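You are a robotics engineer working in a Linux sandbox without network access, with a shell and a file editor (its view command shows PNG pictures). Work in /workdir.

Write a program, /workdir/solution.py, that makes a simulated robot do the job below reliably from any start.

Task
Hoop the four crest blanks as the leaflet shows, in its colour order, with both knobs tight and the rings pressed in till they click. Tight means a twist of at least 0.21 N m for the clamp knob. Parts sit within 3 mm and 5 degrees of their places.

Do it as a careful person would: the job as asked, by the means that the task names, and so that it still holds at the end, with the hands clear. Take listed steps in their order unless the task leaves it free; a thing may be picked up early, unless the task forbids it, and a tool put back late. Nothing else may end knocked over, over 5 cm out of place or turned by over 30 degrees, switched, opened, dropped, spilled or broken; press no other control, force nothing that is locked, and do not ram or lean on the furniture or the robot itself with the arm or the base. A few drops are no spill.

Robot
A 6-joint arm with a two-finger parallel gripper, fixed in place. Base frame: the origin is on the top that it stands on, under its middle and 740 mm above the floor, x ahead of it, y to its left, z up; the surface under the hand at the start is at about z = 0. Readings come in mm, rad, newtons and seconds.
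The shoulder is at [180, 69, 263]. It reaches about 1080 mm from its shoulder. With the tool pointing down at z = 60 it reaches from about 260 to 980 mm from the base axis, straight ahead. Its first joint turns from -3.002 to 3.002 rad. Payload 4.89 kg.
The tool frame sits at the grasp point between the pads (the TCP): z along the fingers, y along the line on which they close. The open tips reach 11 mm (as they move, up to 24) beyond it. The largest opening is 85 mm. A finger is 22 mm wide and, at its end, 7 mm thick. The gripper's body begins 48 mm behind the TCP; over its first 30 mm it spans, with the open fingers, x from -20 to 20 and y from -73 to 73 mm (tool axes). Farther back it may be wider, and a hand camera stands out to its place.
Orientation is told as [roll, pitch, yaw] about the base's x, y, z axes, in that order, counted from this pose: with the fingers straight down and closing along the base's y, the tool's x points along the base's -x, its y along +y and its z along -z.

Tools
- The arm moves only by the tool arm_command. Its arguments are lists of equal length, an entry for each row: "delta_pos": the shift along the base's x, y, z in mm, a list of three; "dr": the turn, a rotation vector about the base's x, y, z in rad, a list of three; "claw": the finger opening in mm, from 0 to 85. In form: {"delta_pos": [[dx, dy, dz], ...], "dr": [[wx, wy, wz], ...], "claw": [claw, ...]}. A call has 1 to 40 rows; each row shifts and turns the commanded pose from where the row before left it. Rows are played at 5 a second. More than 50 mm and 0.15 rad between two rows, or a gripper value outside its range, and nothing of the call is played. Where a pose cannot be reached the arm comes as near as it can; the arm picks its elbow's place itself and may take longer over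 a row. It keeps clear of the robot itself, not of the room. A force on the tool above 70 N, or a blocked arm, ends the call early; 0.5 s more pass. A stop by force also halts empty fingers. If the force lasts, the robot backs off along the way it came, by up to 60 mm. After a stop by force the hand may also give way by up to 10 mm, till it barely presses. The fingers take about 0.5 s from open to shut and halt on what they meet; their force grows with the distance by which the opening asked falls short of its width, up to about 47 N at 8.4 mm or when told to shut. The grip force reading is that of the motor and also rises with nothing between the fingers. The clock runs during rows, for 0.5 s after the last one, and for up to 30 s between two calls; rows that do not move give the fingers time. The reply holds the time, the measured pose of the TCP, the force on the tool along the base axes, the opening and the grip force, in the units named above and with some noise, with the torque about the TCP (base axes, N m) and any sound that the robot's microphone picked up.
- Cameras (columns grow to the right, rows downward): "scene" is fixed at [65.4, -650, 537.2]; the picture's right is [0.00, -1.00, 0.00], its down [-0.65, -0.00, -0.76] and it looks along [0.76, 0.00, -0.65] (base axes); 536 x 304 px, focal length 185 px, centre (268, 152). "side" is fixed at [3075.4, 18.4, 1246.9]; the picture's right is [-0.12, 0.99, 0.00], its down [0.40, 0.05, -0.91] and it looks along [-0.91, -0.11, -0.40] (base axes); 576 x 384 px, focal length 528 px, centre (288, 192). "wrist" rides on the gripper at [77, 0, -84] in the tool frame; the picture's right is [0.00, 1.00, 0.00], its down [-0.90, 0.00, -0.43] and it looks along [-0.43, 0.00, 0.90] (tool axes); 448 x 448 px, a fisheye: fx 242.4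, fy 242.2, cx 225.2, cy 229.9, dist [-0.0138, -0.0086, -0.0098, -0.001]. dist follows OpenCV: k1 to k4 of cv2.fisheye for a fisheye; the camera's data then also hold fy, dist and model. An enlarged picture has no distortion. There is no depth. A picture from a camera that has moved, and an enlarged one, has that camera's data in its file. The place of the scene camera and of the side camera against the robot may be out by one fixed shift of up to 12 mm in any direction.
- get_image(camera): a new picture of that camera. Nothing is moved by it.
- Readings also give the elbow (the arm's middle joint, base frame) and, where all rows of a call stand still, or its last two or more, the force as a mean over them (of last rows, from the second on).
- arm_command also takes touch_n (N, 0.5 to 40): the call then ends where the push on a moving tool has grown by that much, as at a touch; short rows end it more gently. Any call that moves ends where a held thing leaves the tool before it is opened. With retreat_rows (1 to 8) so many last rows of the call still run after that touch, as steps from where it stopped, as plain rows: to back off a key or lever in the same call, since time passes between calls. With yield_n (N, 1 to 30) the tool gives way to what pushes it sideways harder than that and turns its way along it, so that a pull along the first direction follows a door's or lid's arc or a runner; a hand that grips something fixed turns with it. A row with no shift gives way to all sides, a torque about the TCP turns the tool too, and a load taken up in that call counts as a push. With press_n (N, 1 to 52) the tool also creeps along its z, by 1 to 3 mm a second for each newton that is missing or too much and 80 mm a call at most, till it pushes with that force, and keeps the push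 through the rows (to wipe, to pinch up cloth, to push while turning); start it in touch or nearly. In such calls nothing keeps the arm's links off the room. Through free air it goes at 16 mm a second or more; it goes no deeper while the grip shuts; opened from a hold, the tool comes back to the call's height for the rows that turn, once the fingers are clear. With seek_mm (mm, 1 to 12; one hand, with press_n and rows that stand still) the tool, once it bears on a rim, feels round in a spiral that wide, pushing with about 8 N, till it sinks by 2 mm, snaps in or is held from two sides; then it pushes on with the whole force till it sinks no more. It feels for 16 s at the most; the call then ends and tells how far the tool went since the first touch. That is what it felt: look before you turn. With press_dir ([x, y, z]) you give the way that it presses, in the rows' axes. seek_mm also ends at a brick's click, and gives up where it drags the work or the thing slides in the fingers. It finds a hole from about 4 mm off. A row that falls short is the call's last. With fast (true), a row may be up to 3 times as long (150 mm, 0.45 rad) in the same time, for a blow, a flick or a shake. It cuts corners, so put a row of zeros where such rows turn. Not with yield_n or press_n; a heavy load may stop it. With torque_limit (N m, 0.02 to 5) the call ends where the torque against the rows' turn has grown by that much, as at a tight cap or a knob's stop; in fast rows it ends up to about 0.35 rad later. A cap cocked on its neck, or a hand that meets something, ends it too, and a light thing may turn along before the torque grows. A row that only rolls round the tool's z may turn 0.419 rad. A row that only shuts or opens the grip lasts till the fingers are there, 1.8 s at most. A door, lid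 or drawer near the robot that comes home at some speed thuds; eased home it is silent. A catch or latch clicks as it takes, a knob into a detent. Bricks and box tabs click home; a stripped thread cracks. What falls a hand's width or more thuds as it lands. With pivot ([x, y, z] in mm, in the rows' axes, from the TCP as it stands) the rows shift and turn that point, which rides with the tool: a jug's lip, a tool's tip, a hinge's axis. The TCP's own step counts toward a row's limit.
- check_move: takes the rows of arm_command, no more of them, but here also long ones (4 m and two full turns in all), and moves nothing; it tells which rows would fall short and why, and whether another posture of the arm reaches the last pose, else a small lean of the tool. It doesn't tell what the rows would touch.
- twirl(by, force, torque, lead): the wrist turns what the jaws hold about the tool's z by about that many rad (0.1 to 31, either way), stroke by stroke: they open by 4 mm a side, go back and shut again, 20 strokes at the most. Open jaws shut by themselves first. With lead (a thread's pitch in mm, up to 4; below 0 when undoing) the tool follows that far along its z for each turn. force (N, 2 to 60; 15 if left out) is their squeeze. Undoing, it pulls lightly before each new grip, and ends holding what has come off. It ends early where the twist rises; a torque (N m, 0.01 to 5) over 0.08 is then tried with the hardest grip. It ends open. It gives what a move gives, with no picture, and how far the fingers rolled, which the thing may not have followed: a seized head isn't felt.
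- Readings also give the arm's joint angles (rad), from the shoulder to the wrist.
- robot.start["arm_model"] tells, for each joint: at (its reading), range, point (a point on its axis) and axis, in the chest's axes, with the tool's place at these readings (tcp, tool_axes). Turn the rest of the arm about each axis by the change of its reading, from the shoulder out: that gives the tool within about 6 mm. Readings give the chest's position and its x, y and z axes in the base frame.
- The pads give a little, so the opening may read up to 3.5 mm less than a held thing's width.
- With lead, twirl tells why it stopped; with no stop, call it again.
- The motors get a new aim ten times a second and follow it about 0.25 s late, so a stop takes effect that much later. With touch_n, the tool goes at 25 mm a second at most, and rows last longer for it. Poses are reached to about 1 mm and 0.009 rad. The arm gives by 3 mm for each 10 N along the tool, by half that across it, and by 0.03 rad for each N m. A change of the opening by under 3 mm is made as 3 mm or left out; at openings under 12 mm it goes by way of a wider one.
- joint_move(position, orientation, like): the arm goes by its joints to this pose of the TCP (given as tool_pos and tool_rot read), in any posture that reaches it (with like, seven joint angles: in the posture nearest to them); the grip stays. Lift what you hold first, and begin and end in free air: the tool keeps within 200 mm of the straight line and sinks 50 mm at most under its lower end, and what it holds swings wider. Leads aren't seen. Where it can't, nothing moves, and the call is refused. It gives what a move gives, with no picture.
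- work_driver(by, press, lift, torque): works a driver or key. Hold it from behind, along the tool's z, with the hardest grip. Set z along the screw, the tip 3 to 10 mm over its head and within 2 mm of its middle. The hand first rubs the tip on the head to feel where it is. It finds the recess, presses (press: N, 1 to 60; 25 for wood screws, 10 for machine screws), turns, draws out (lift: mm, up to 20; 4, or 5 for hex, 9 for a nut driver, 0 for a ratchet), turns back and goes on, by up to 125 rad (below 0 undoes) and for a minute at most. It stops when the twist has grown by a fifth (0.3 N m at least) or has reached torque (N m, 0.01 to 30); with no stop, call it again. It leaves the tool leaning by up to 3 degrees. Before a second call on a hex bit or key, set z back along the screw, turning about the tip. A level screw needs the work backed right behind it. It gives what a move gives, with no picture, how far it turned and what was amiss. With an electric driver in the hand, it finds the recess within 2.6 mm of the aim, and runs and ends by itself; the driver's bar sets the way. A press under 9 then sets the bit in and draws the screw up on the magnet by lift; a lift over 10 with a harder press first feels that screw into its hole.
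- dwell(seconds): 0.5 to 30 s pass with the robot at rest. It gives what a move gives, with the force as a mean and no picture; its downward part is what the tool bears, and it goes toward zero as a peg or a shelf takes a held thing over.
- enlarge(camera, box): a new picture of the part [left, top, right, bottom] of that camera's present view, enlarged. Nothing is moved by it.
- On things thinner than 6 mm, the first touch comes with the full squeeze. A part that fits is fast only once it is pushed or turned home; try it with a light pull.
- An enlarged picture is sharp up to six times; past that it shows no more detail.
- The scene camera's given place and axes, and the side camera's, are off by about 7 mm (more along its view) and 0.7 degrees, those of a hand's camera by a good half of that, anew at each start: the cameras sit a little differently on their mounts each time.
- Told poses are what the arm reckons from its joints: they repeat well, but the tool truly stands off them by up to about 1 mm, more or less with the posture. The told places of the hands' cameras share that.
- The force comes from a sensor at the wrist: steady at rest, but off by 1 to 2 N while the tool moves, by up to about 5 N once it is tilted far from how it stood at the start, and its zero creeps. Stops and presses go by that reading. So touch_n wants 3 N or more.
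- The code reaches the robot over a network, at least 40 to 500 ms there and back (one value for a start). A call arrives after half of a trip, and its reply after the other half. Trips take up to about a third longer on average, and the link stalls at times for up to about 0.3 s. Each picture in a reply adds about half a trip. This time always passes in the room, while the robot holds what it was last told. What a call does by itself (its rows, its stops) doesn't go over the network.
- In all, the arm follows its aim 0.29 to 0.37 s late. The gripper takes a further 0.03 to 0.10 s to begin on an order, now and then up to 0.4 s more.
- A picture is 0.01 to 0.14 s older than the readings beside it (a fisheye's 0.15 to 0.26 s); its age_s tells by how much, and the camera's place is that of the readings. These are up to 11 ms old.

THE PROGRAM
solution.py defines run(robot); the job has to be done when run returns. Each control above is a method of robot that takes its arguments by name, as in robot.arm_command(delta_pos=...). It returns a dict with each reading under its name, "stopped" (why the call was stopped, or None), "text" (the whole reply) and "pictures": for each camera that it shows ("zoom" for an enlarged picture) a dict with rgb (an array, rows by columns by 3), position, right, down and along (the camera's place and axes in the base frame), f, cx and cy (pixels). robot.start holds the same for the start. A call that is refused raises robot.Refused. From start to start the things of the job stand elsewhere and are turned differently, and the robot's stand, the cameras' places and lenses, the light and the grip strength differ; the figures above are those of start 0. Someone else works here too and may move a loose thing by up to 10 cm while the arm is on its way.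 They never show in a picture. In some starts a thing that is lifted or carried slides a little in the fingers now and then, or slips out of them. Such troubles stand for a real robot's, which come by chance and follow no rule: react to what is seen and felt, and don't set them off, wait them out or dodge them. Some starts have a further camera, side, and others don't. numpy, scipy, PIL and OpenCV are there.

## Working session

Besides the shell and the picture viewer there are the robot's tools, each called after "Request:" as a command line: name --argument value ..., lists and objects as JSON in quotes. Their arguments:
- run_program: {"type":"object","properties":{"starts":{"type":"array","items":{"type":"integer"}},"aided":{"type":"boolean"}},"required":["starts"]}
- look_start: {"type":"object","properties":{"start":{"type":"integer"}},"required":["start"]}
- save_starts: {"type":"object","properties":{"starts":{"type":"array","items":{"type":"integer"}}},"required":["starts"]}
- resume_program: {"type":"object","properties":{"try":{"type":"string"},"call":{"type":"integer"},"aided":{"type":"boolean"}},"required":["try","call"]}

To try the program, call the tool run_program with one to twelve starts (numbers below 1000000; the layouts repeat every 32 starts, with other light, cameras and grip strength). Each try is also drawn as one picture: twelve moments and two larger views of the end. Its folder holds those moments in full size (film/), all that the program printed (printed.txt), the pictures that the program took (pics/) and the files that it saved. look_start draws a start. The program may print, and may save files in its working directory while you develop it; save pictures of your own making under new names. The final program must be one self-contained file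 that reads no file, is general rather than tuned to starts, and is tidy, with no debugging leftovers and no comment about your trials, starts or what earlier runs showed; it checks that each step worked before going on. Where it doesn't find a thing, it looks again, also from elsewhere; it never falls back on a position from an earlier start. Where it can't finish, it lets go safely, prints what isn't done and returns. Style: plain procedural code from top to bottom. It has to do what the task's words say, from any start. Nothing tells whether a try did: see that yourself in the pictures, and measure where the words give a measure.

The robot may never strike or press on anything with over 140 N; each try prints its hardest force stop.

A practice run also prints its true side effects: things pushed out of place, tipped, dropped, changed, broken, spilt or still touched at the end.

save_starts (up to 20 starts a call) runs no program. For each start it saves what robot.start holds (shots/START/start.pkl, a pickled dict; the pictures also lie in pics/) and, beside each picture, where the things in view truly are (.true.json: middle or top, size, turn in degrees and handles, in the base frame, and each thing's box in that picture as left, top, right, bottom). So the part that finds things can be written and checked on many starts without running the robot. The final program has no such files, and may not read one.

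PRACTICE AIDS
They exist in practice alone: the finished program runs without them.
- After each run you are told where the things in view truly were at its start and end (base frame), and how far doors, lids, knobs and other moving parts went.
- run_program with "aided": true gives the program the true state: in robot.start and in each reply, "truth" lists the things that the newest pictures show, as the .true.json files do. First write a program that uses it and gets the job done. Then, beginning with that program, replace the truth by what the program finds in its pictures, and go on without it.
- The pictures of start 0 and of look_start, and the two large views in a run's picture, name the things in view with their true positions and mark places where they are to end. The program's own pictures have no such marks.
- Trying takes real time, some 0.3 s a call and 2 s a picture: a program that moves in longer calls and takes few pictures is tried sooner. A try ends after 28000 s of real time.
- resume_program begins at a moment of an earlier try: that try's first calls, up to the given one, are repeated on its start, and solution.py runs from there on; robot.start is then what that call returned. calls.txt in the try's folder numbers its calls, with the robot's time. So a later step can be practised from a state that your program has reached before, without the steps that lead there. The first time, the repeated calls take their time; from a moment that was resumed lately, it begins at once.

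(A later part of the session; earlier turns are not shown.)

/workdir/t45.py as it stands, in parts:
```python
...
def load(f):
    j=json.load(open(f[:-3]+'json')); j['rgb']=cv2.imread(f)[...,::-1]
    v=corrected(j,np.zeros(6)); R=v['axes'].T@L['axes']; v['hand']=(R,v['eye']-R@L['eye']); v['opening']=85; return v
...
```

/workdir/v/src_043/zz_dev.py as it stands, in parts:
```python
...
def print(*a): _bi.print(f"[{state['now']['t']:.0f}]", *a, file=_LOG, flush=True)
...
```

View /workdir/v/a.png

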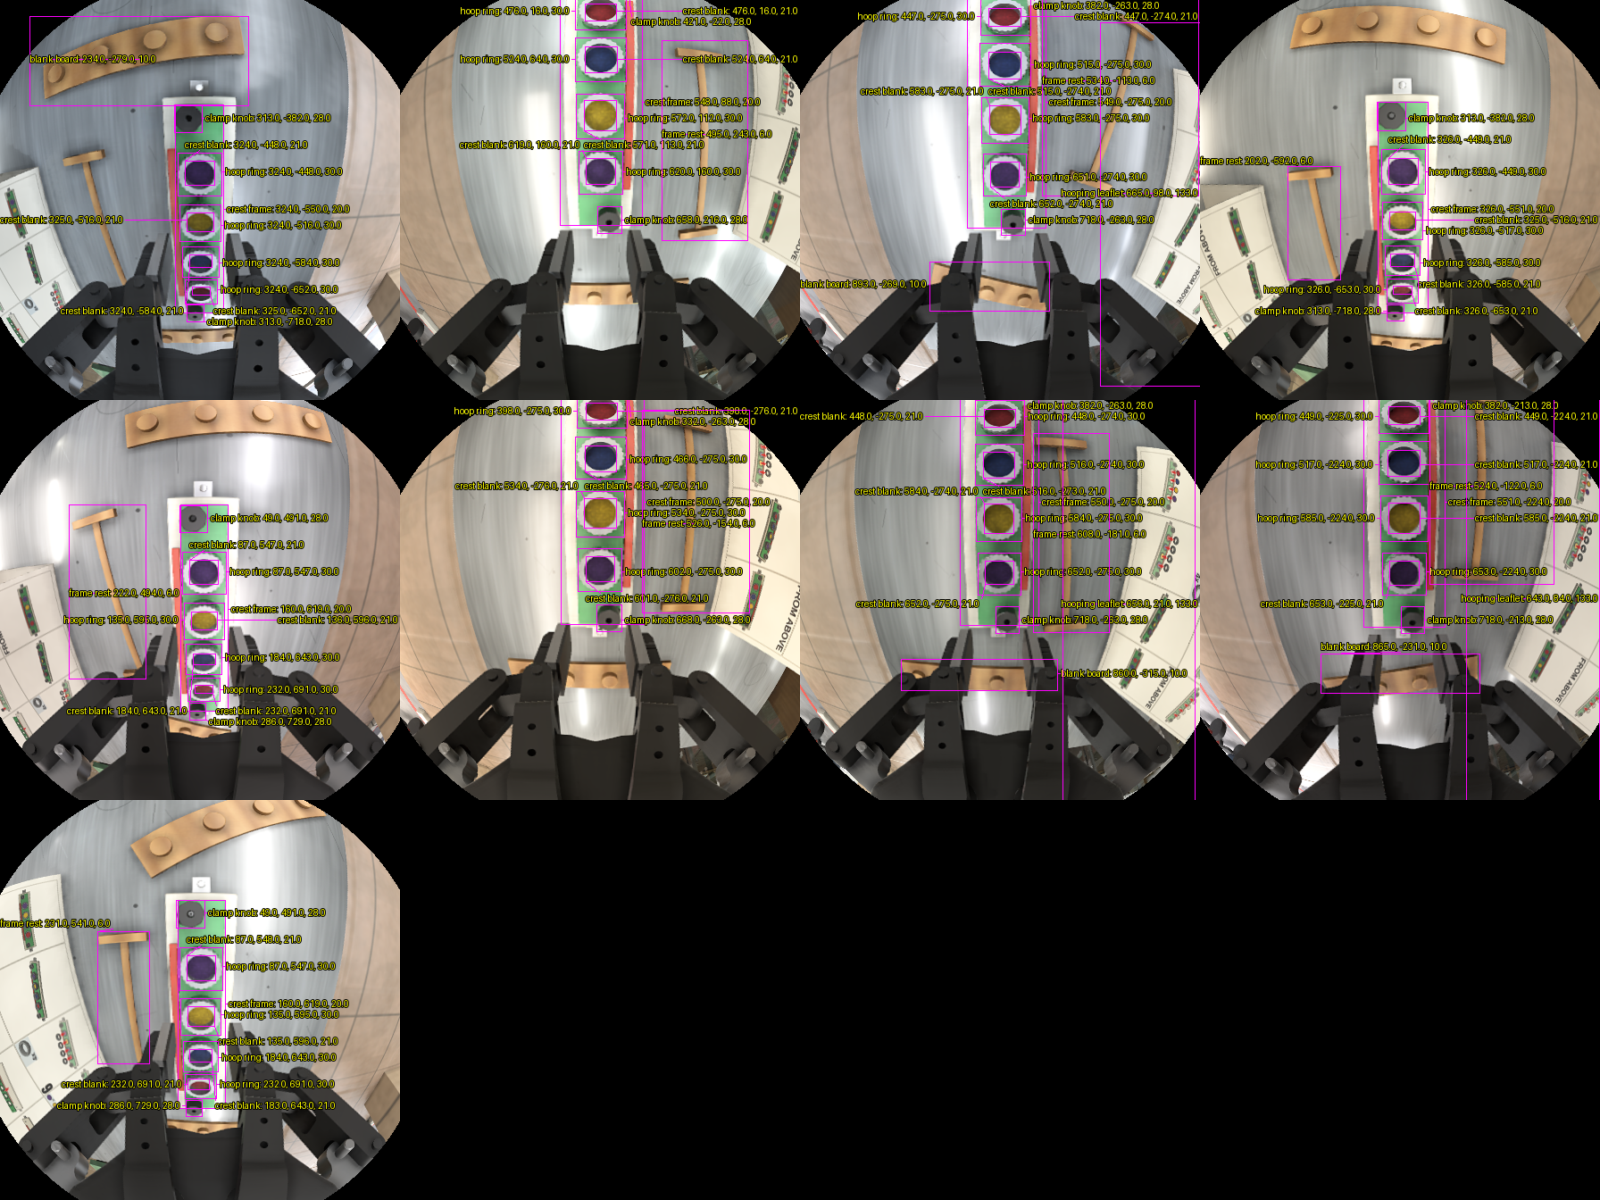

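```bash
cd /workdir && cat mont.py; for a in "044_start53 845 905" "045_start129 55 125" "045_start131 95 180" "045_start131 925 990" "045_start132 262 345"; do set -- $a; echo "== $1"; awk -v a=$2 -v b=$3 '$2>=a && $2<=b {printf "%s:%s:%s ", $1,$2,substr($4,1,5)}' runs/$1/calls.txt; echo; done; ls runs/044_start53 runs/044_start53/pics | head -30; python3 -c "
import json,glob
f=sorted(glob.glob('runs/044_start53/pics/*.json'))[40]; print(f, json.load(open(f)))"
```

```text
import sys,cv2,numpy as np,glob
def mont(fs,out,cols=4,scale=1.0):
    ims=[cv2.imread(f) if isinstance(f,str) else f for f in fs]
    h=max(i.shape[0] for i in ims);w=max(i.shape[1] for i in ims)
    o=[]
    for f,i in zip(fs,ims):
        c=np.zeros((h,w,3),np.uint8);c[:i.shape[0],:i.shape[1]]=i
        if isinstance(f,str): cv2.putText(c,f.split('/')[-1][:-4],(3,14),0,.5,(0,255,255),1)
        o.append(c)
    while len(o)%cols: o.append(np.zeros((h,w,3),np.uint8))
    g=np.vstack([np.hstack(o[r:r+cols]) for r in range(0,len(o),cols)])
    if scale!=1: g=cv2.resize(g,None,fx=scale,fy=scale,interpolation=cv2.INTER_AREA if scale<1 else cv2.INTER_CUBIC)
    cv2.imwrite(out,g)
if __name__=='__main__':
    mont(sys.argv[3:],'v/a.png',int(sys.argv[1]),float(sys.argv[2]))
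== 044_start53
386:845.2:arm_c 387:847.9:arm_c 388:849.4:arm_c 389:850.7:arm_c 390:851.9:arm_c 391:853.2:arm_c 392:856.3:arm_c 393:857.6:arm_c 394:858.9:arm_c 395:860.1:arm_c 396:861.2:arm_c 397:862.5:arm_c 398:862.7:check 399:864.6:arm_c 400:866.5:arm_c 401:866.5:enlar 402:868.4:arm_c 403:870.2:arm_c 404:871.5:arm_c 405:873.4:arm_c 406:877.4:arm_c 407:877.5:get_i 408:879.8:arm_c 409:879.8:get_i 410:885.5:arm_c 411:885.6:get_i 412:888.1:arm_c 413:888.1:get_i 414:890.5:arm_c 415:890.5:get_i 416:902.3:arm_c 417:902.3:enlar 
== 045_start129
27:57.6:arm_c 28:57.8:enlar 29:58.9:enlar 30:70.5:arm_c 31:72.8:arm_c 32:74.5:arm_c 33:74.7:enlar 34:74.9:enlar 35:75.1:enlar 36:75.3:enlar 37:77.1:arm_c 38:79.6:arm_c 39:81.2:arm_c 40:82.4:arm_c 41:83.9:arm_c 42:85.3:arm_c 43:87.0:arm_c 44:93.0:arm_c 45:93.1:get_i 46:95.9:arm_c 47:96.0:get_i 48:101.8:arm_c 49:102.0:get_i 50:104.4:arm_c 51:104.5:get_i 52:107.2:arm_c 53:107.3:get_i 54:119.8:arm_c 55:121.5:arm_c 56:121.6:enlar 57:121.8:enlar 58:122.0:enlar 59:122.2:enlar 60:124.0:arm_c 
== 045_start131
43:96.2:arm_c 44:99.1:arm_c 45:101.0:arm_c 46:101.5:enlar 47:102.1:enlar 48:102.8:enlar 49:103.4:enlar 50:105.7:arm_c 51:108.5:arm_c 52:110.5:arm_c 53:112.2:arm_c 54:114.5:arm_c 55:120.2:arm_c 56:121.8:arm_c 57:122.2:enlar 58:122.8:enlar 59:123.5:enlar 60:124.2:enlar 61:126.2:arm_c 62:127.9:arm_c 63:131.3:arm_c 64:132.9:arm_c 65:134.6:arm_c 66:135.1:enlar 67:135.8:enlar 68:136.4:enlar 69:137.1:enlar 70:139.4:arm_c 71:141.1:arm_c 72:143.9:arm_c 73:144.5:get_i 74:147.8:arm_c 75:148.2:get_i 76:154.6:arm_c 77:155.0:get_i 78:158.2:arm_c 79:158.6:get_i 80:161.7:arm_c 81:162.1:get_i 82:174.3:arm_c 83:177.6:arm_c 84:178.0:enlar 85:178.8:enlar 86:179.5:enlar 
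== 045_start131
336:926.1:arm_c 337:926.6:check 338:928.2:arm_c 339:930.9:arm_c 340:931.3:enlar 341:933.3:arm_c 342:935.0:arm_c 343:938.6:arm_c 344:940.5:arm_c 345:942.2:arm_c 346:943.9:arm_c 347:945.6:arm_c 348:949.3:arm_c 349:951.0:arm_c 350:951.8:check 351:955.4:arm_c 352:955.9:enlar 353:959.9:arm_c 354:960.3:get_i 355:963.6:arm_c 356:964.0:get_i 357:970.3:arm_c 358:970.7:get_i 359:973.8:arm_c 360:974.2:get_i 361:977.3:arm_c 362:977.7:get_i 
== 045_start132
86:291.5:twirl 87:292.9:arm_c 88:294.3:arm_c 89:295.8:arm_c 90:297.8:arm_c 91:299.1:arm_c 92:302.7:arm_c 93:304.1:arm_c 94:304.6:check 95:307.3:arm_c 96:307.4:enlar 97:312.3:arm_c 98:312.5:get_i 99:315.4:arm_c 100:315.6:get_i 101:321.5:arm_c 102:321.7:get_i 103:324.2:arm_c 104:324.3:get_i 105:327.0:arm_c 106:327.2:get_i 107:339.5:arm_c 108:339.7:enlar 
runs/044_start53:
calls.txt
film
film.png
pics
printed.txt
solution.py

runs/044_start53/pics:
000_scene.json
000_scene.png
000_side.json
000_side.png
000_wrist.json
000_wrist.png
002_wrist.json
002_wrist.png
005_zoom.json
005_zoom.png
006_zoom.json
006_zoom.png
009_zoom.json
009_zoom.png
010_zoom.json
010_zoom.png
012_zoom.json
012_zoom.png
015_zoom.json
015_zoom.png
017_zoom.json
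runs/044_start53/pics/164_zoom.json {'position': [458.4, -125.1, 159.0], 'right': [-0.0005, 1.0, -0.0003], 'down': [0.9016, 0.0006, 0.4327], 'along': [0.4327, -0.0001, -0.9016], 'f': 752.6, 'cx': 222.7, 'cy': 183.4, 'age_s': 0.245}
```

```bash
cd /workdir && pick(){ d=runs/$1/pics; shift; for n in "$@"; do ls $d/$(printf %03d $n)_*.png 2>/dev/null; done; }; ls runs/044_start53/pics/*.png | tail -22 | xargs -n1 basename | tr '\n' ' '; echo; python3 mont.py 5 0.7 $(pick 044_start53 401 407 411 413 417) $(pick 045_start129 33 34 45 47 56) $(pick 045_start131 46 57 66 67 75) $(pick 045_start131 340 352 354 356 360) $(pick 045_start132 96 98 100 104 108)
```

```text
307_zoom.png 313_zoom.png 328_zoom.png 336_zoom.png 350_zoom.png 359_zoom.png 374_zoom.png 388_zoom.png 395_zoom.png 414_zoom.png 421_zoom.png 439_zoom.png 445_wrist.png 447_wrist.png 449_wrist.png 451_wrist.png 453_wrist.png 456_zoom.png 461_zoom.png 473_zoom.png 492_zoom.png 501_zoom.png 
```

View /workdir/v/a.png

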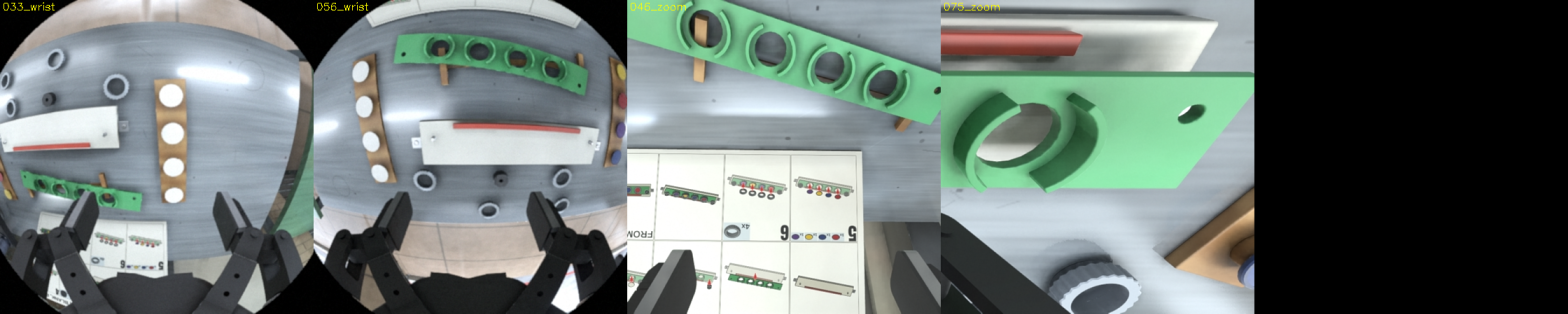

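```bash
cd /workdir && cat > pick.py <<'P'
import sys,glob
r=sys.argv[1]
calls=[int(l.split()[0]) for l in open(f'runs/{r}/calls.txt') if l.split()[-1] in('get_image','enlarge')]
fs=[f for f in sorted(glob.glob(f'runs/{r}/pics/*.png')) if '/000_' not in f]
assert len(calls)==len(fs),(len(calls),len(fs))
m=dict(zip(calls,fs)); print(*[m[int(n)] for n in sys.argv[2:]])
P
python3 mont.py 5 0.7 $(python3 pick.py 044_start53 401 407 411 413 417) $(python3 pick.py 045_start129 33 34 45 47 56) $(python3 pick.py 045_start131 46 57 66 67 75) $(python3 pick.py 045_start131 340 352 354 356 360) $(python3 pick.py 045_start132 96 98 100 104 108)
```

```text
(no output)
```

View /workdir/v/a.png

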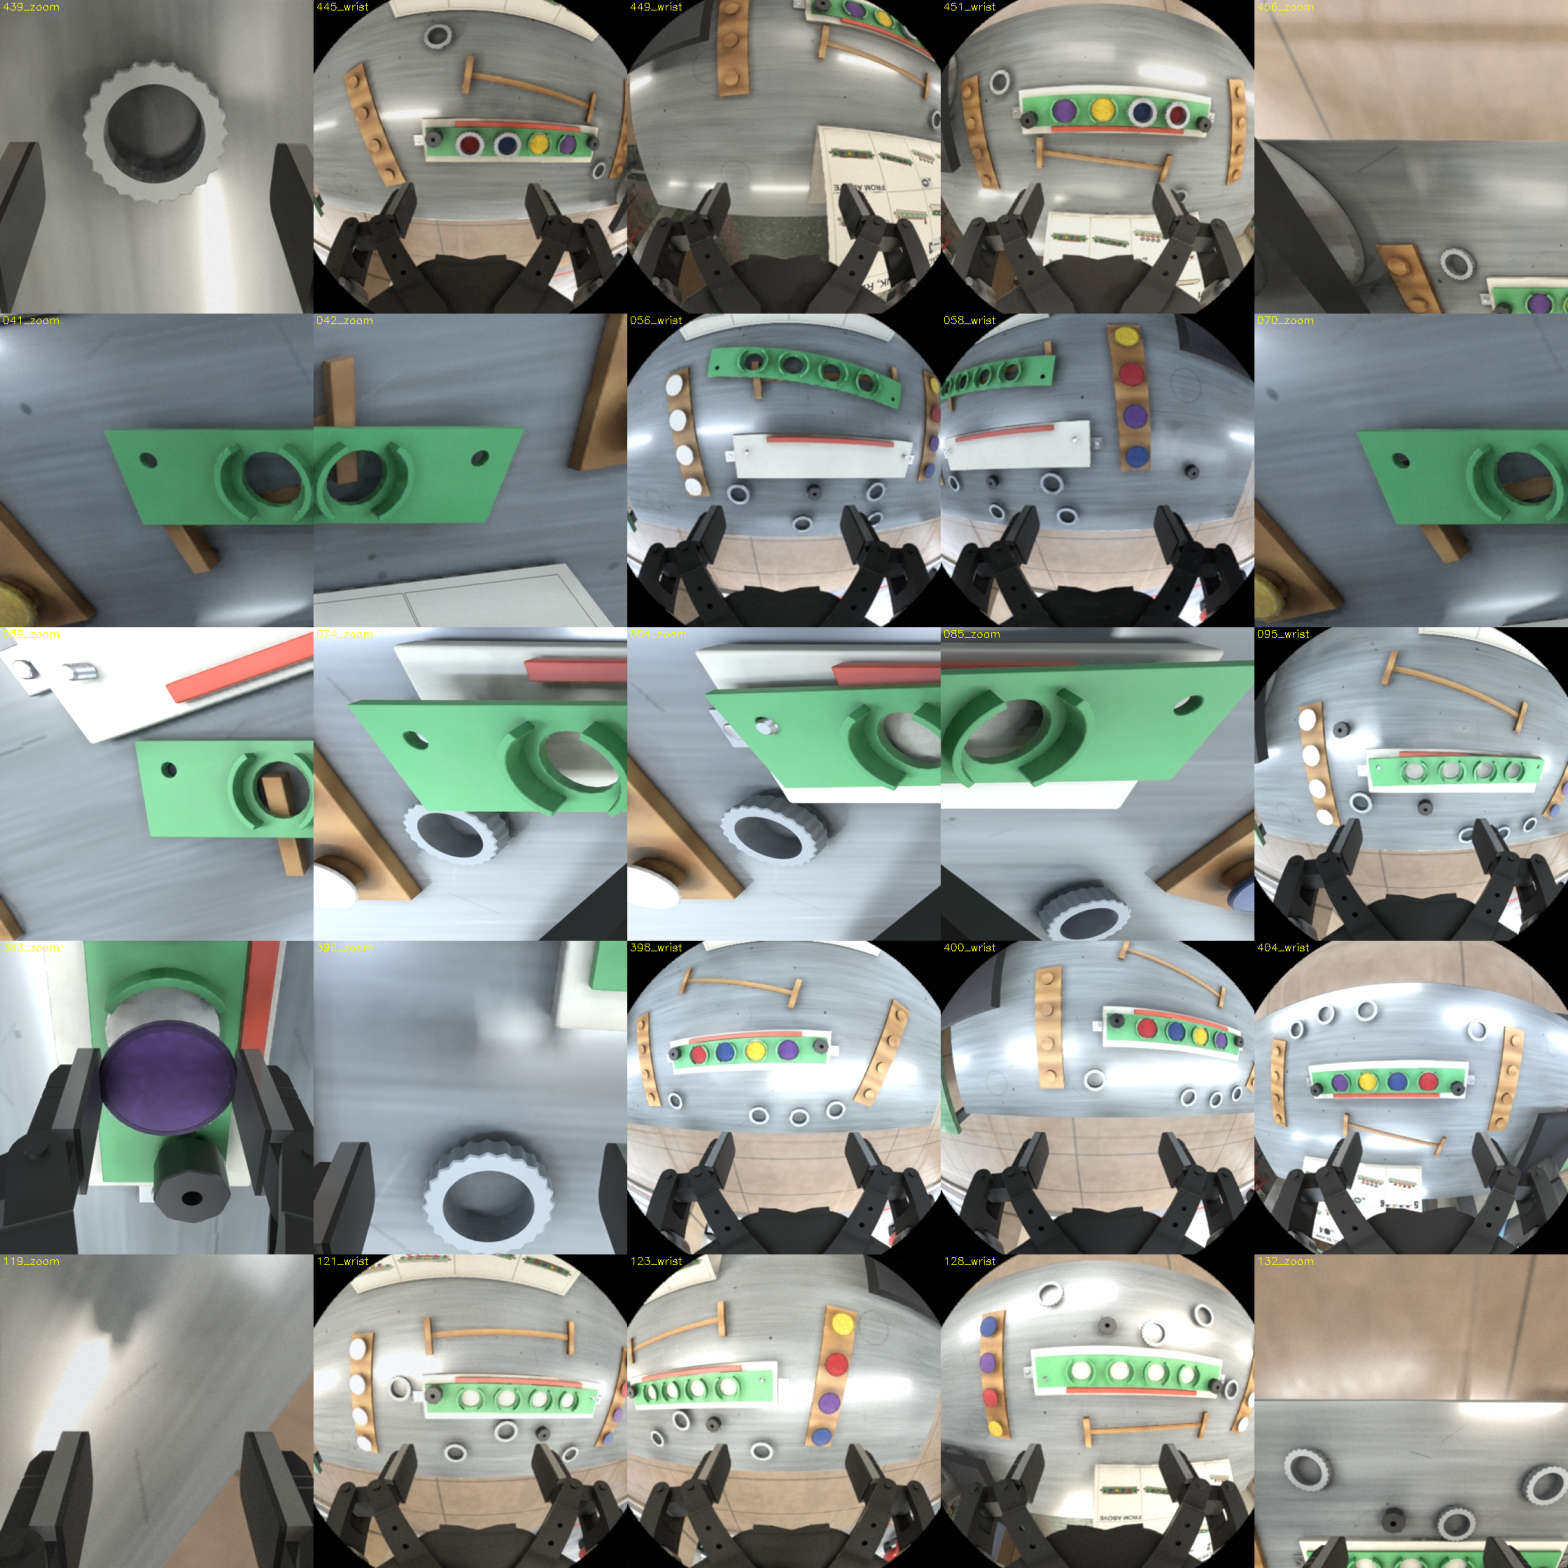

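```bash
cd /workdir && cat > t46.py <<'P'
import json,cv2,numpy as np,subprocess,sys
from core import *
np.set_printoptions(suppress=True,precision=1)
def at(f,u,v,z):
    j=json.load(open(f[:-3]+'json')); r=np.array(j['along'])+np.array(j['right'])*(u-j['cx'])/j['f']+np.array(j['down'])*(v-j['cy'])/j['f']
    p=np.array(j['position']); return p+r*(z-p[2])/r[2]
for f in ['runs/044_start53/pics/439_zoom.png','runs/044_start53/pics/461_zoom.png']:
    j=json.load(open(f[:-3]+'json')); print(f,j['position'],j['along'],cv2.imread(f).shape, 'centre ray at z=15', at(f,224,224,15))
print(at('runs/044_start53/pics/439_zoom.png',155/.7,132/.7,15), at('runs/044_start53/pics/456_zoom.png',(1458-1254)/.7,264/.7,15))
P
python3 t46.py; awk '$1>=398 && $1<=432 {printf "%s:%s:%s ", $1,$2,substr($4,1,5)}' runs/044_start53/calls.txt; echo; ls runs/044_start53/film runs/045_start131/film | tr '\n' ' '
python3 mont.py 4 0.9 $(python3 pick.py 044_start53 401 417) runs/044_start53/pics/461_zoom.png runs/044_start53/pics/473_zoom.png $(python3 pick.py 045_start131 57 58 66 67) $(python3 pick.py 045_start129 33 56) runs/045_start132/pics/0{38,40}_*.png 2>&1 | tail -1 ; ls runs/045_start132/pics | head -40 | tr '\n' ' '
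```

```text
runs/044_start53/pics/439_zoom.png [232.0, -1.3, 178.1] [0.1428, -0.015, -0.9896] (448, 448, 3) centre ray at z=15 [278.   -6.7  15. ]
runs/044_start53/pics/461_zoom.png [226.8, -37.7, 180.2] [0.0798, -0.0449, -0.9958] (448, 448, 3) centre ray at z=15 [259.8 -57.7  15. ]
[269.1  -6.4  15. ] [271.1 -49.3  15. ]
398:862.7:check 399:864.6:arm_c 400:866.5:arm_c 401:866.5:enlar 402:868.4:arm_c 403:870.2:arm_c 404:871.5:arm_c 405:873.4:arm_c 406:877.4:arm_c 407:877.5:get_i 408:879.8:arm_c 409:879.8:get_i 410:885.5:arm_c 411:885.6:get_i 412:888.1:arm_c 413:888.1:get_i 414:890.5:arm_c 415:890.5:get_i 416:902.3:arm_c 417:902.3:enlar 418:911.3:check 419:912.6:arm_c 420:915.7:arm_c 421:917.5:arm_c 422:917.6:enlar 423:918.5:check 424:920.4:arm_c 425:921.8:arm_c 426:923.7:arm_c 427:925.0:arm_c 428:927.3:arm_c 429:929.4:arm_c 430:930.8:arm_c 431:930.9:check 432:932.8:arm_c 
runs/044_start53/film: 00_0s.png 01_29s.png 02_52s.png 03_83s.png 04_106s.png 05_140s.png 06_282s.png 07_453s.png 08_559s.png 09_693s.png 10_812s.png 11_999s.png  runs/045_start131/film: 00_0s.png 01_27s.png 02_71s.png 03_102s.png 04_131s.png 05_174s.png 06_246s.png 07_415s.png 08_618s.png 09_765s.png 10_1055s.png 11_1191s.png AttributeError: 'NoneType' object has no attribute 'shape'
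000_scene.json 000_scene.png 000_side.json 000_side.png 000_wrist.json 000_wrist.png 002_wrist.json 002_wrist.png 005_wrist.json 005_wrist.png 008_wrist.json 008_wrist.png 011_zoom.json 011_zoom.png 012_zoom.json 012_zoom.png 015_zoom.json 015_zoom.png 016_zoom.json 016_zoom.png 018_zoom.json 018_zoom.png 021_zoom.json 021_zoom.png 023_zoom.json 023_zoom.png 026_zoom.json 026_zoom.png 028_wrist.json 028_wrist.png 031_wrist.json 031_wrist.png 034_wrist.json 034_wrist.png 036_wrist.json 036_wrist.png 039_wrist.json 039_wrist.png 041_zoom.json 041_zoom.png 
```

```bash
cd /workdir && cmp solution.py v/solution_044.py && cat > solution.py <<'P'
def run(robot):
    print(robot.start["text"][:900])
    print({k: robot.start.get(k) for k in ("stopped", "width", "tool_pos", "ft_force", "heard")})
P
```

```text
(no output)
```

Request:
resume_program --try "045_start129" --call 40

```text
start 129: the program ran to its end; ended at 82 s after 0 calls; force stops 0; side effects: none; picture: runs/046_start129/film.png
truly, at the start (base frame, mm): crest frame middle [165.0, -602.0, 20.0], turned -99.0 degrees; backing disc middle [389.0, -851.0, 20.0], turned 94.0 degrees; crest blank middle [197.0, -283.0, 21.0], turned 96.0 degrees; backing disc middle [314.0, -856.0, 20.0], turned 94.0 degrees; crest blank middle [346.0, -268.0, 21.0], turned 96.0 degrees; backing disc middle [239.0, -860.0, 20.0], turned 94.0 degrees; crest blank middle [123.0, -291.0, 21.0], turned 96.0 degrees; backing disc middle [164.0, -865.0, 20.0], turned 94.0 degrees; crest blank middle [272.0, -276.0, 21.0], turned 96.0 degrees; clamp knob middle [402.0, -586.0, 11.0], turned -127.0 degrees; clamp knob middle [380.0, -138.0, 11.0], turned 57.0 degrees; hoop ring middle [408.0, -747.0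, 7.0], turned 145.0 degrees; hoop ring middle [491.0, -606.0, 7.0], turned -26.0 degrees; hoop ring middle [491.0, -412.0, 7.0], turned 15.0 degrees; hoop ring middle [405.0, -437.0, 7.0], turned -97.0 degrees; hooping leaflet middle [-37.0, -642.0, 133.0], turned 90.0 degrees
truly, at the end (base frame, mm): crest frame middle [160.0, -600.0, 20.0], turned -98.0 degrees; backing disc middle [389.0, -851.0, 20.0], turned 94.0 degrees; crest blank middle [197.0, -283.0, 21.0], turned 96.0 degrees; backing disc middle [314.0, -856.0, 20.0], turned 94.0 degrees; crest blank middle [346.0, -268.0, 21.0], turned 96.0 degrees; backing disc middle [239.0, -860.0, 20.0], turned 94.0 degrees; crest blank middle [123.0, -291.0, 21.0], turned 96.0 degrees; backing disc middle [164.0, -865.0, 20.0], turned 94.0 degrees; crest blank middle [272.0, -276.0, 21.0], turned 96.0 degrees; clamp knob middle [402.0, -586.0, 11.0], turned -127.0 degrees; clamp knob middle [380.0, -138.0, 11.0], turned 57.0 degrees; hoop ring middle [408.0, -747.0, 7.0], turned 145.0 degrees; hoop ring middle [491.0, -606.0, 7.0], turned -26.0 degrees; hoop ring middle [491.0, -412.0, 7.0], turned 15.0 degrees; hoop ring middle [405.0, -437.0, 7.0], turned -97.0 degrees; frame rest middle [169.0, -561.0, 6.0], turned 95.0 degrees
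t: 82.4
tool_pos: [164.3, -601.2, 68.8]
tool_rot: [-0.005, 0.014, 2.992]
ft_force: [-0.2, 0.1, -0.1]
mean force: [-0.27, 0.47, 0.0]
ft_torque: [-0.03, -0.06, -0.02]
width: 14.9
finger_force: 0.1
joint angles: [-1.627, 0.609, 0.0, 1.833, 2.44, 1.557, 1.665]
elbow: [54.1, -242.9, 611.1]
joints allow a turn about the tool's z of: [1.396, -4.712]
chest position: [-0.0, 0.1, 262.9]
chest axes: [[1.0, 0.0, 0.0], [0.0, 1.0, 0.0], [0.0, 0.0, 1.0]]
stopped in row 3: the held thing left the tool; the commanded pose is now the measured one
{'stopped': 'stopped in row 3: the held thing left the tool; the commanded pose is now the measured one', 'width': 14.9, 'tool_pos': [164.3, -601.2, 68.8], 'ft_force': [-0.2, 0.1, -0.1], 'heard': None}
```

Request:
resume_program --try "045_start131" --call 65

```text
start 131: the program ran to its end; ended at 135 s after 0 calls; force stops 0; side effects: none; picture: runs/047_start131/film.png
truly, at the start (base frame, mm): crest frame middle [556.0, -147.0, 19.0], turned 164.0 degrees; backing disc middle [236.0, -383.0, 20.0], turned 0.0 degrees; crest blank middle [904.0, -233.0, 21.0], turned -18.0 degrees; backing disc middle [236.0, -308.0, 20.0], turned 0.0 degrees; crest blank middle [857.0, -375.0, 21.0], turned -18.0 degrees; backing disc middle [236.0, -233.0, 20.0], turned 0.0 degrees; crest blank middle [928.0, -162.0, 21.0], turned -18.0 degrees; backing disc middle [237.0, -158.0, 20.0], turned 0.0 degrees; crest blank middle [881.0, -304.0, 21.0], turned -18.0 degrees; clamp knob middle [312.0, -189.0, 11.0], turned 24.0 degrees; clamp knob middle [471.0, -354.0, 11.0], turned -12.0 degrees; hoop ring middle [681.0, -441.0, 7.0], turned 154.0 degrees; hoop ring middle [333.0, -345.0, 7.0], turned -47.0 degrees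; hoop ring middle [580.0, -436.0, 7.0], turned 3.0 degrees; hoop ring middle [772.0, -420.0, 7.0], turned 11.0 degrees; backing board middle [236.0, -271.0, 10.0], turned 0.0 degrees
truly, at the end (base frame, mm): crest frame middle [549.0, -267.0, 27.0], turned 3.0 degrees; backing disc middle [236.0, -383.0, 20.0], turned 0.0 degrees; crest blank middle [904.0, -233.0, 21.0], turned -18.0 degrees; backing disc middle [236.0, -308.0, 20.0], turned 0.0 degrees; crest blank middle [857.0, -375.0, 21.0], turned -18.0 degrees; backing disc middle [236.0, -233.0, 20.0], turned 0.0 degrees; crest blank middle [928.0, -162.0, 21.0], turned -18.0 degrees; backing disc middle [237.0, -158.0, 20.0], turned 0.0 degrees; crest blank middle [881.0, -304.0, 21.0], turned -18.0 degrees; clamp knob middle [312.0, -189.0, 11.0], turned 24.0 degrees; clamp knob middle [471.0, -354.0, 11.0], turned -12.0 degrees; hoop ring middle [681.0, -441.0, 7.0], turned 154.0 degrees; hoop ring middle [333.0, -345.0, 7.0], turned -47.0 degrees; hoop ring middle [580.0, -436.0, 7.0], turned 3.0 degrees; hoop ring middle [772.0, -420.0, 7.0], turned 11.0 degrees; frame rest middle [534.0, -113.0, 6.0], turned -16.0 degrees
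t: 134.6
tool_pos: [549.2, -272.8, 68.9]
tool_rot: [0.005, -0.047, -1.571]
ft_force: [-0.4, 0.2, -1.0]
mean force: [-0.28, 0.07, -0.83]
ft_torque: [-0.04, -0.06, 0.02]
width: 15.2
finger_force: 0.1
joint angles: [-0.737, 0.529, 0.0, 2.009, 2.573, 1.602, 0.834]
elbow: [224.1, -138.9, 630.0]
joints allow a turn about the tool's z of: [2.094, -3.84]
chest position: [-0.0, 0.3, 263.1]
chest axes: [[1.0, 0.0, 0.0], [0.0, 1.0, 0.0], [0.0, 0.0, 1.0]]
{'stopped': None, 'width': 15.2, 'tool_pos': [549.2, -272.8, 68.9], 'ft_force': [-0.4, 0.2, -1.0], 'heard': None}
```

Request:
resume_program --try "044_start53" --call 403

```text
start 53: the program ran to its end; ended at 870 s after 0 calls; force stops 0; side effects: cf ring3 is still touched; picture: runs/048_start53/film.png
truly, at the start (base frame, mm): crest frame middle [472.0, -231.0, 20.0], turned 172.0 degrees; backing disc middle [788.0, -48.0, 20.0], turned -165.0 degrees; crest blank middle [171.0, -208.0, 21.0], turned -179.0 degrees; backing disc middle [807.0, -121.0, 20.0], turned -165.0 degrees; crest blank middle [167.0, -58.0, 21.0], turned -179.0 degrees; backing disc middle [827.0, -193.0, 20.0], turned -165.0 degrees; crest blank middle [173.0, -283.0, 21.0], turned -179.0 degrees; backing disc middle [846.0, -265.0, 20.0], turned -165.0 degrees; crest blank middle [169.0, -133.0, 21.0], turned -179.0 degrees; clamp knob middle [689.0, -29.0, 11.0], turned 179.0 degrees; clamp knob middle [384.0, -63.0, 11.0], turned 53.0 degrees; hoop ring middle [661.0, -328.0, 7.0], turned 179.0 degrees; hoop ring middle [478.0, -37.0, 7.0], turned -10.0 degrees; hoop ring middle [593.0, -20.0, 7.0], turned -69.0 degrees; hoop ring middle [274.0, -7.0, 7.0], turned -178.0 degrees
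truly, at the end (base frame, mm): crest frame middle [501.0, -125.0, 20.0], turned -180.0 degrees; backing disc middle [603.0, -126.0, 18.0], turned -151.0 degrees; backing disc middle [535.0, -125.0, 18.0], turned -146.0 degrees; backing disc middle [467.0, -125.0, 18.0], turned -140.0 degrees; crest blank middle [467.0, -124.0, 21.0], turned 27.0 degrees; backing disc middle [399.0, -126.0, 18.0], turned -137.0 degrees; crest blank middle [399.0, -126.0, 21.0], turned -172.0 degrees; clamp knob middle [668.0, -137.0, 28.0], turned -164.0 degrees; clamp knob middle [332.0, -137.0, 28.0], turned 107.0 degrees; hoop ring middle [661.0, -328.0, 7.0], turned 179.0 degrees; hoop ring middle [535.0, -125.0, 30.0], turned 39.0 degrees; hoop ring middle [603.0, -125.0, 30.0], turned -52.0 degrees; hoop ring middle [263.0, -56.0, 7.0], turned -179.0 degrees; blank board middle [170.0, -171.0, 10.0], turned -179.0 degrees; frame rest middle [472.0, -231.0, 6.0], turned 172.0 degrees
t: 870.2
tool_pos: [279.1, -7.4, 35.6]
tool_rot: [0.0, 0.302, -0.106]
ft_force: [-0.3, 0.0, -0.3]
ft_torque: [-0.01, -0.07, -0.02]
width: 61.9
finger_force: 0.2
joint angles: [-0.531, 0.208, 0.0, 2.744, 2.676, 1.693, -0.407]
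elbow: [139.2, -38.0, 678.9]
joints allow a turn about the tool's z of: [3.316, -2.618]
chest position: [-0.1, -0.1, 262.9]
chest axes: [[1.0, 0.0, 0.0], [0.0, 1.0, 0.0], [0.0, 0.0, 1.0]]
stopped in row 6: the force on the tool changed by as much as was asked; the commanded pose now lies on the row's line, as far along as the tool got
{'stopped': "stopped in row 6: the force on the tool changed by as much as was asked; the commanded pose now lies on the row's line, as far along as the tool got", 'width': 61.9, 'tool_pos': [279.1, -7.4, 35.6], 'ft_force': [-0.3, 0.0, -0.3], 'heard': None}
```

```bash
cd /workdir && cp v/solution_044.py solution.py && cmp solution.py runs/045_start138/solution.py && echo restored; for d in $(ls -dt runs/* | head -3); do echo "== $d"; cat $d/printed.txt; done
```

```text
restored
== runs/048_start53
t: 870.2
tool_pos: [279.1, -7.4, 35.6]
tool_rot: [0.0, 0.302, -0.106]
ft_force: [-0.3, 0.0, -0.3]
ft_torque: [-0.01, -0.07, -0.02]
width: 61.9
finger_force: 0.2
joint angles: [-0.531, 0.208, 0.0, 2.744, 2.676, 1.693, -0.407]
elbow: [139.2, -38.0, 678.9]
joints allow a turn about the tool's z of: [3.316, -2.618]
chest position: [-0.1, -0.1, 262.9]
chest axes: [[1.0, 0.0, 0.0], [0.0, 1.0, 0.0], [0.0, 0.0, 1.0]]
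stopped in row 6: the force on the tool changed by as much as was asked; the commanded pose now lies on the row's line, as far along as the tool got
{'stopped': "stopped in row 6: the force on the tool changed by as much as was asked; the commanded pose now lies on the row's line, as far along as the tool got", 'width': 61.9, 'tool_pos': [279.1, -7.4, 35.6], 'ft_force': [-0.3, 0.0, -0.3], 'heard': None}
== runs/047_start131
t: 134.6
tool_pos: [549.2, -272.8, 68.9]
tool_rot: [0.005, -0.047, -1.571]
ft_force: [-0.4, 0.2, -1.0]
mean force: [-0.28, 0.07, -0.83]
ft_torque: [-0.04, -0.06, 0.02]
width: 15.2
finger_force: 0.1
joint angles: [-0.737, 0.529, 0.0, 2.009, 2.573, 1.602, 0.834]
elbow: [224.1, -138.9, 630.0]
joints allow a turn about the tool's z of: [2.094, -3.84]
chest position: [-0.0, 0.3, 263.1]
chest axes: [[1.0, 0.0, 0.0], [0.0, 1.0, 0.0], [0.0, 0.0, 1.0]]
{'stopped': None, 'width': 15.2, 'tool_pos': [549.2, -272.8, 68.9], 'ft_force': [-0.4, 0.2, -1.0], 'heard': None}
== runs/046_start129
t: 82.4
tool_pos: [164.3, -601.2, 68.8]
tool_rot: [-0.005, 0.014, 2.992]
ft_force: [-0.2, 0.1, -0.1]
mean force: [-0.27, 0.47, 0.0]
ft_torque: [-0.03, -0.06, -0.02]
width: 14.9
finger_force: 0.1
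joint angles: [-1.627, 0.609, 0.0, 1.833, 2.44, 1.557, 1.665]
elbow: [54.1, -242.9, 611.1]
joints allow a turn about the tool's z of: [1.396, -4.712]
chest position: [-0.0, 0.1, 262.9]
chest axes: [[1.0, 0.0, 0.0], [0.0, 1.0, 0.0], [0.0, 0.0, 1.0]]
stopped in row 3: the held thing left the tool; the commanded pose is now the measured one
{'stopped': 'stopped in row 3: the held thing left the tool; the commanded pose is now the measured one', 'width': 14.9, 'tool_pos': [164.3, -601.2, 68.8], 'ft_force': [-0.2, 0.1, -0.1], 'heard': None}
```

```bash
cd /workdir && cmp solution.py v/solution_044.py && cmp solution.py runs/045_start138/solution.py && cmp solution.py runs/044_start56/solution.py && echo "solution.py is the tested file" && python3 -c "import ast;ast.parse(open('solution.py').read())" && wc -l solution.py && grep -n "print(\|open(\|DEV\|truth" solution.py; grep -n "#" solution.py | grep -v -- "-----"; tail -32 solution.py
```

```text
solution.py is the tested file
1526 solution.py
1522:        print("Stopped:", trouble)
1523:        print("Not done:", ", ".join(step[0] for step in steps))
36:# Round parts. rests: the heights that one may lie at, the usual one first. rims: the radii that show from afar.
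37:# edges: each with its radius, its depth under the top, and between which facings toward the eye it shows.
38:# face: the band of radii that has its colour. hold: how far under its top it is held, and how far up the fingers.
39:# claw: the opening asked to hold it. seat: the height of its top once it is fitted.
1183:        # A slight tilt about the TCP makes up for what the arm's steps leave over.
1193:        # A part that has slipped out lies some way back along its path.
            return rise(clear_level())
        except Trouble as trouble:
            if attempt == TRIES - 1:
                raise
            let_go()


def run(robot):
    state.clear()
    state.update(robot=robot, now=robot.start, claw=85.0, mount=np.zeros(6), plate=None, leaflet=None, held=None,
                 last=None, looks=0, bias=0.0, misses=[], empty=[], placed={kind: [] for kind in PARTS})
    state["aim"], state["home"] = hand(), hand()[1]
    read_arm(robot.start["arm_model"])
    lens = corrected(robot.start["pictures"]["wrist"], state["mount"])
    state["lens"] = dict(lens, eye=inward(hand(), lens["eye"]), axes=lens["axes"] @ hand()[0])

    steps = [("finding the plate and reading the leaflet", get_bearings), ("frame", mount_frame)]
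    steps += [(f"knob {index + 1}", fit_knob, index) for index in range(2)]
    steps.append(("finding the sockets", measure_sockets))
    steps += [(f"{kind} {index + 1}", fill_socket, kind, index) for kind in ("backing", "blank") for index in range(4)]
    steps += [(f"ring {index + 1}", fit_ring, index) for index in range(4)]

    try:
        while steps:
            persist(*steps[0][1:])
            steps.pop(0)
    except Exception as trouble:
        print("Stopped:", trouble)
        print("Not done:", ", ".join(step[0] for step in steps))
    let_go()
    with contextlib.suppress(Trouble):
        stand_at(at_height(open_space(hand()[1]), 200), state["aim"][0])
```

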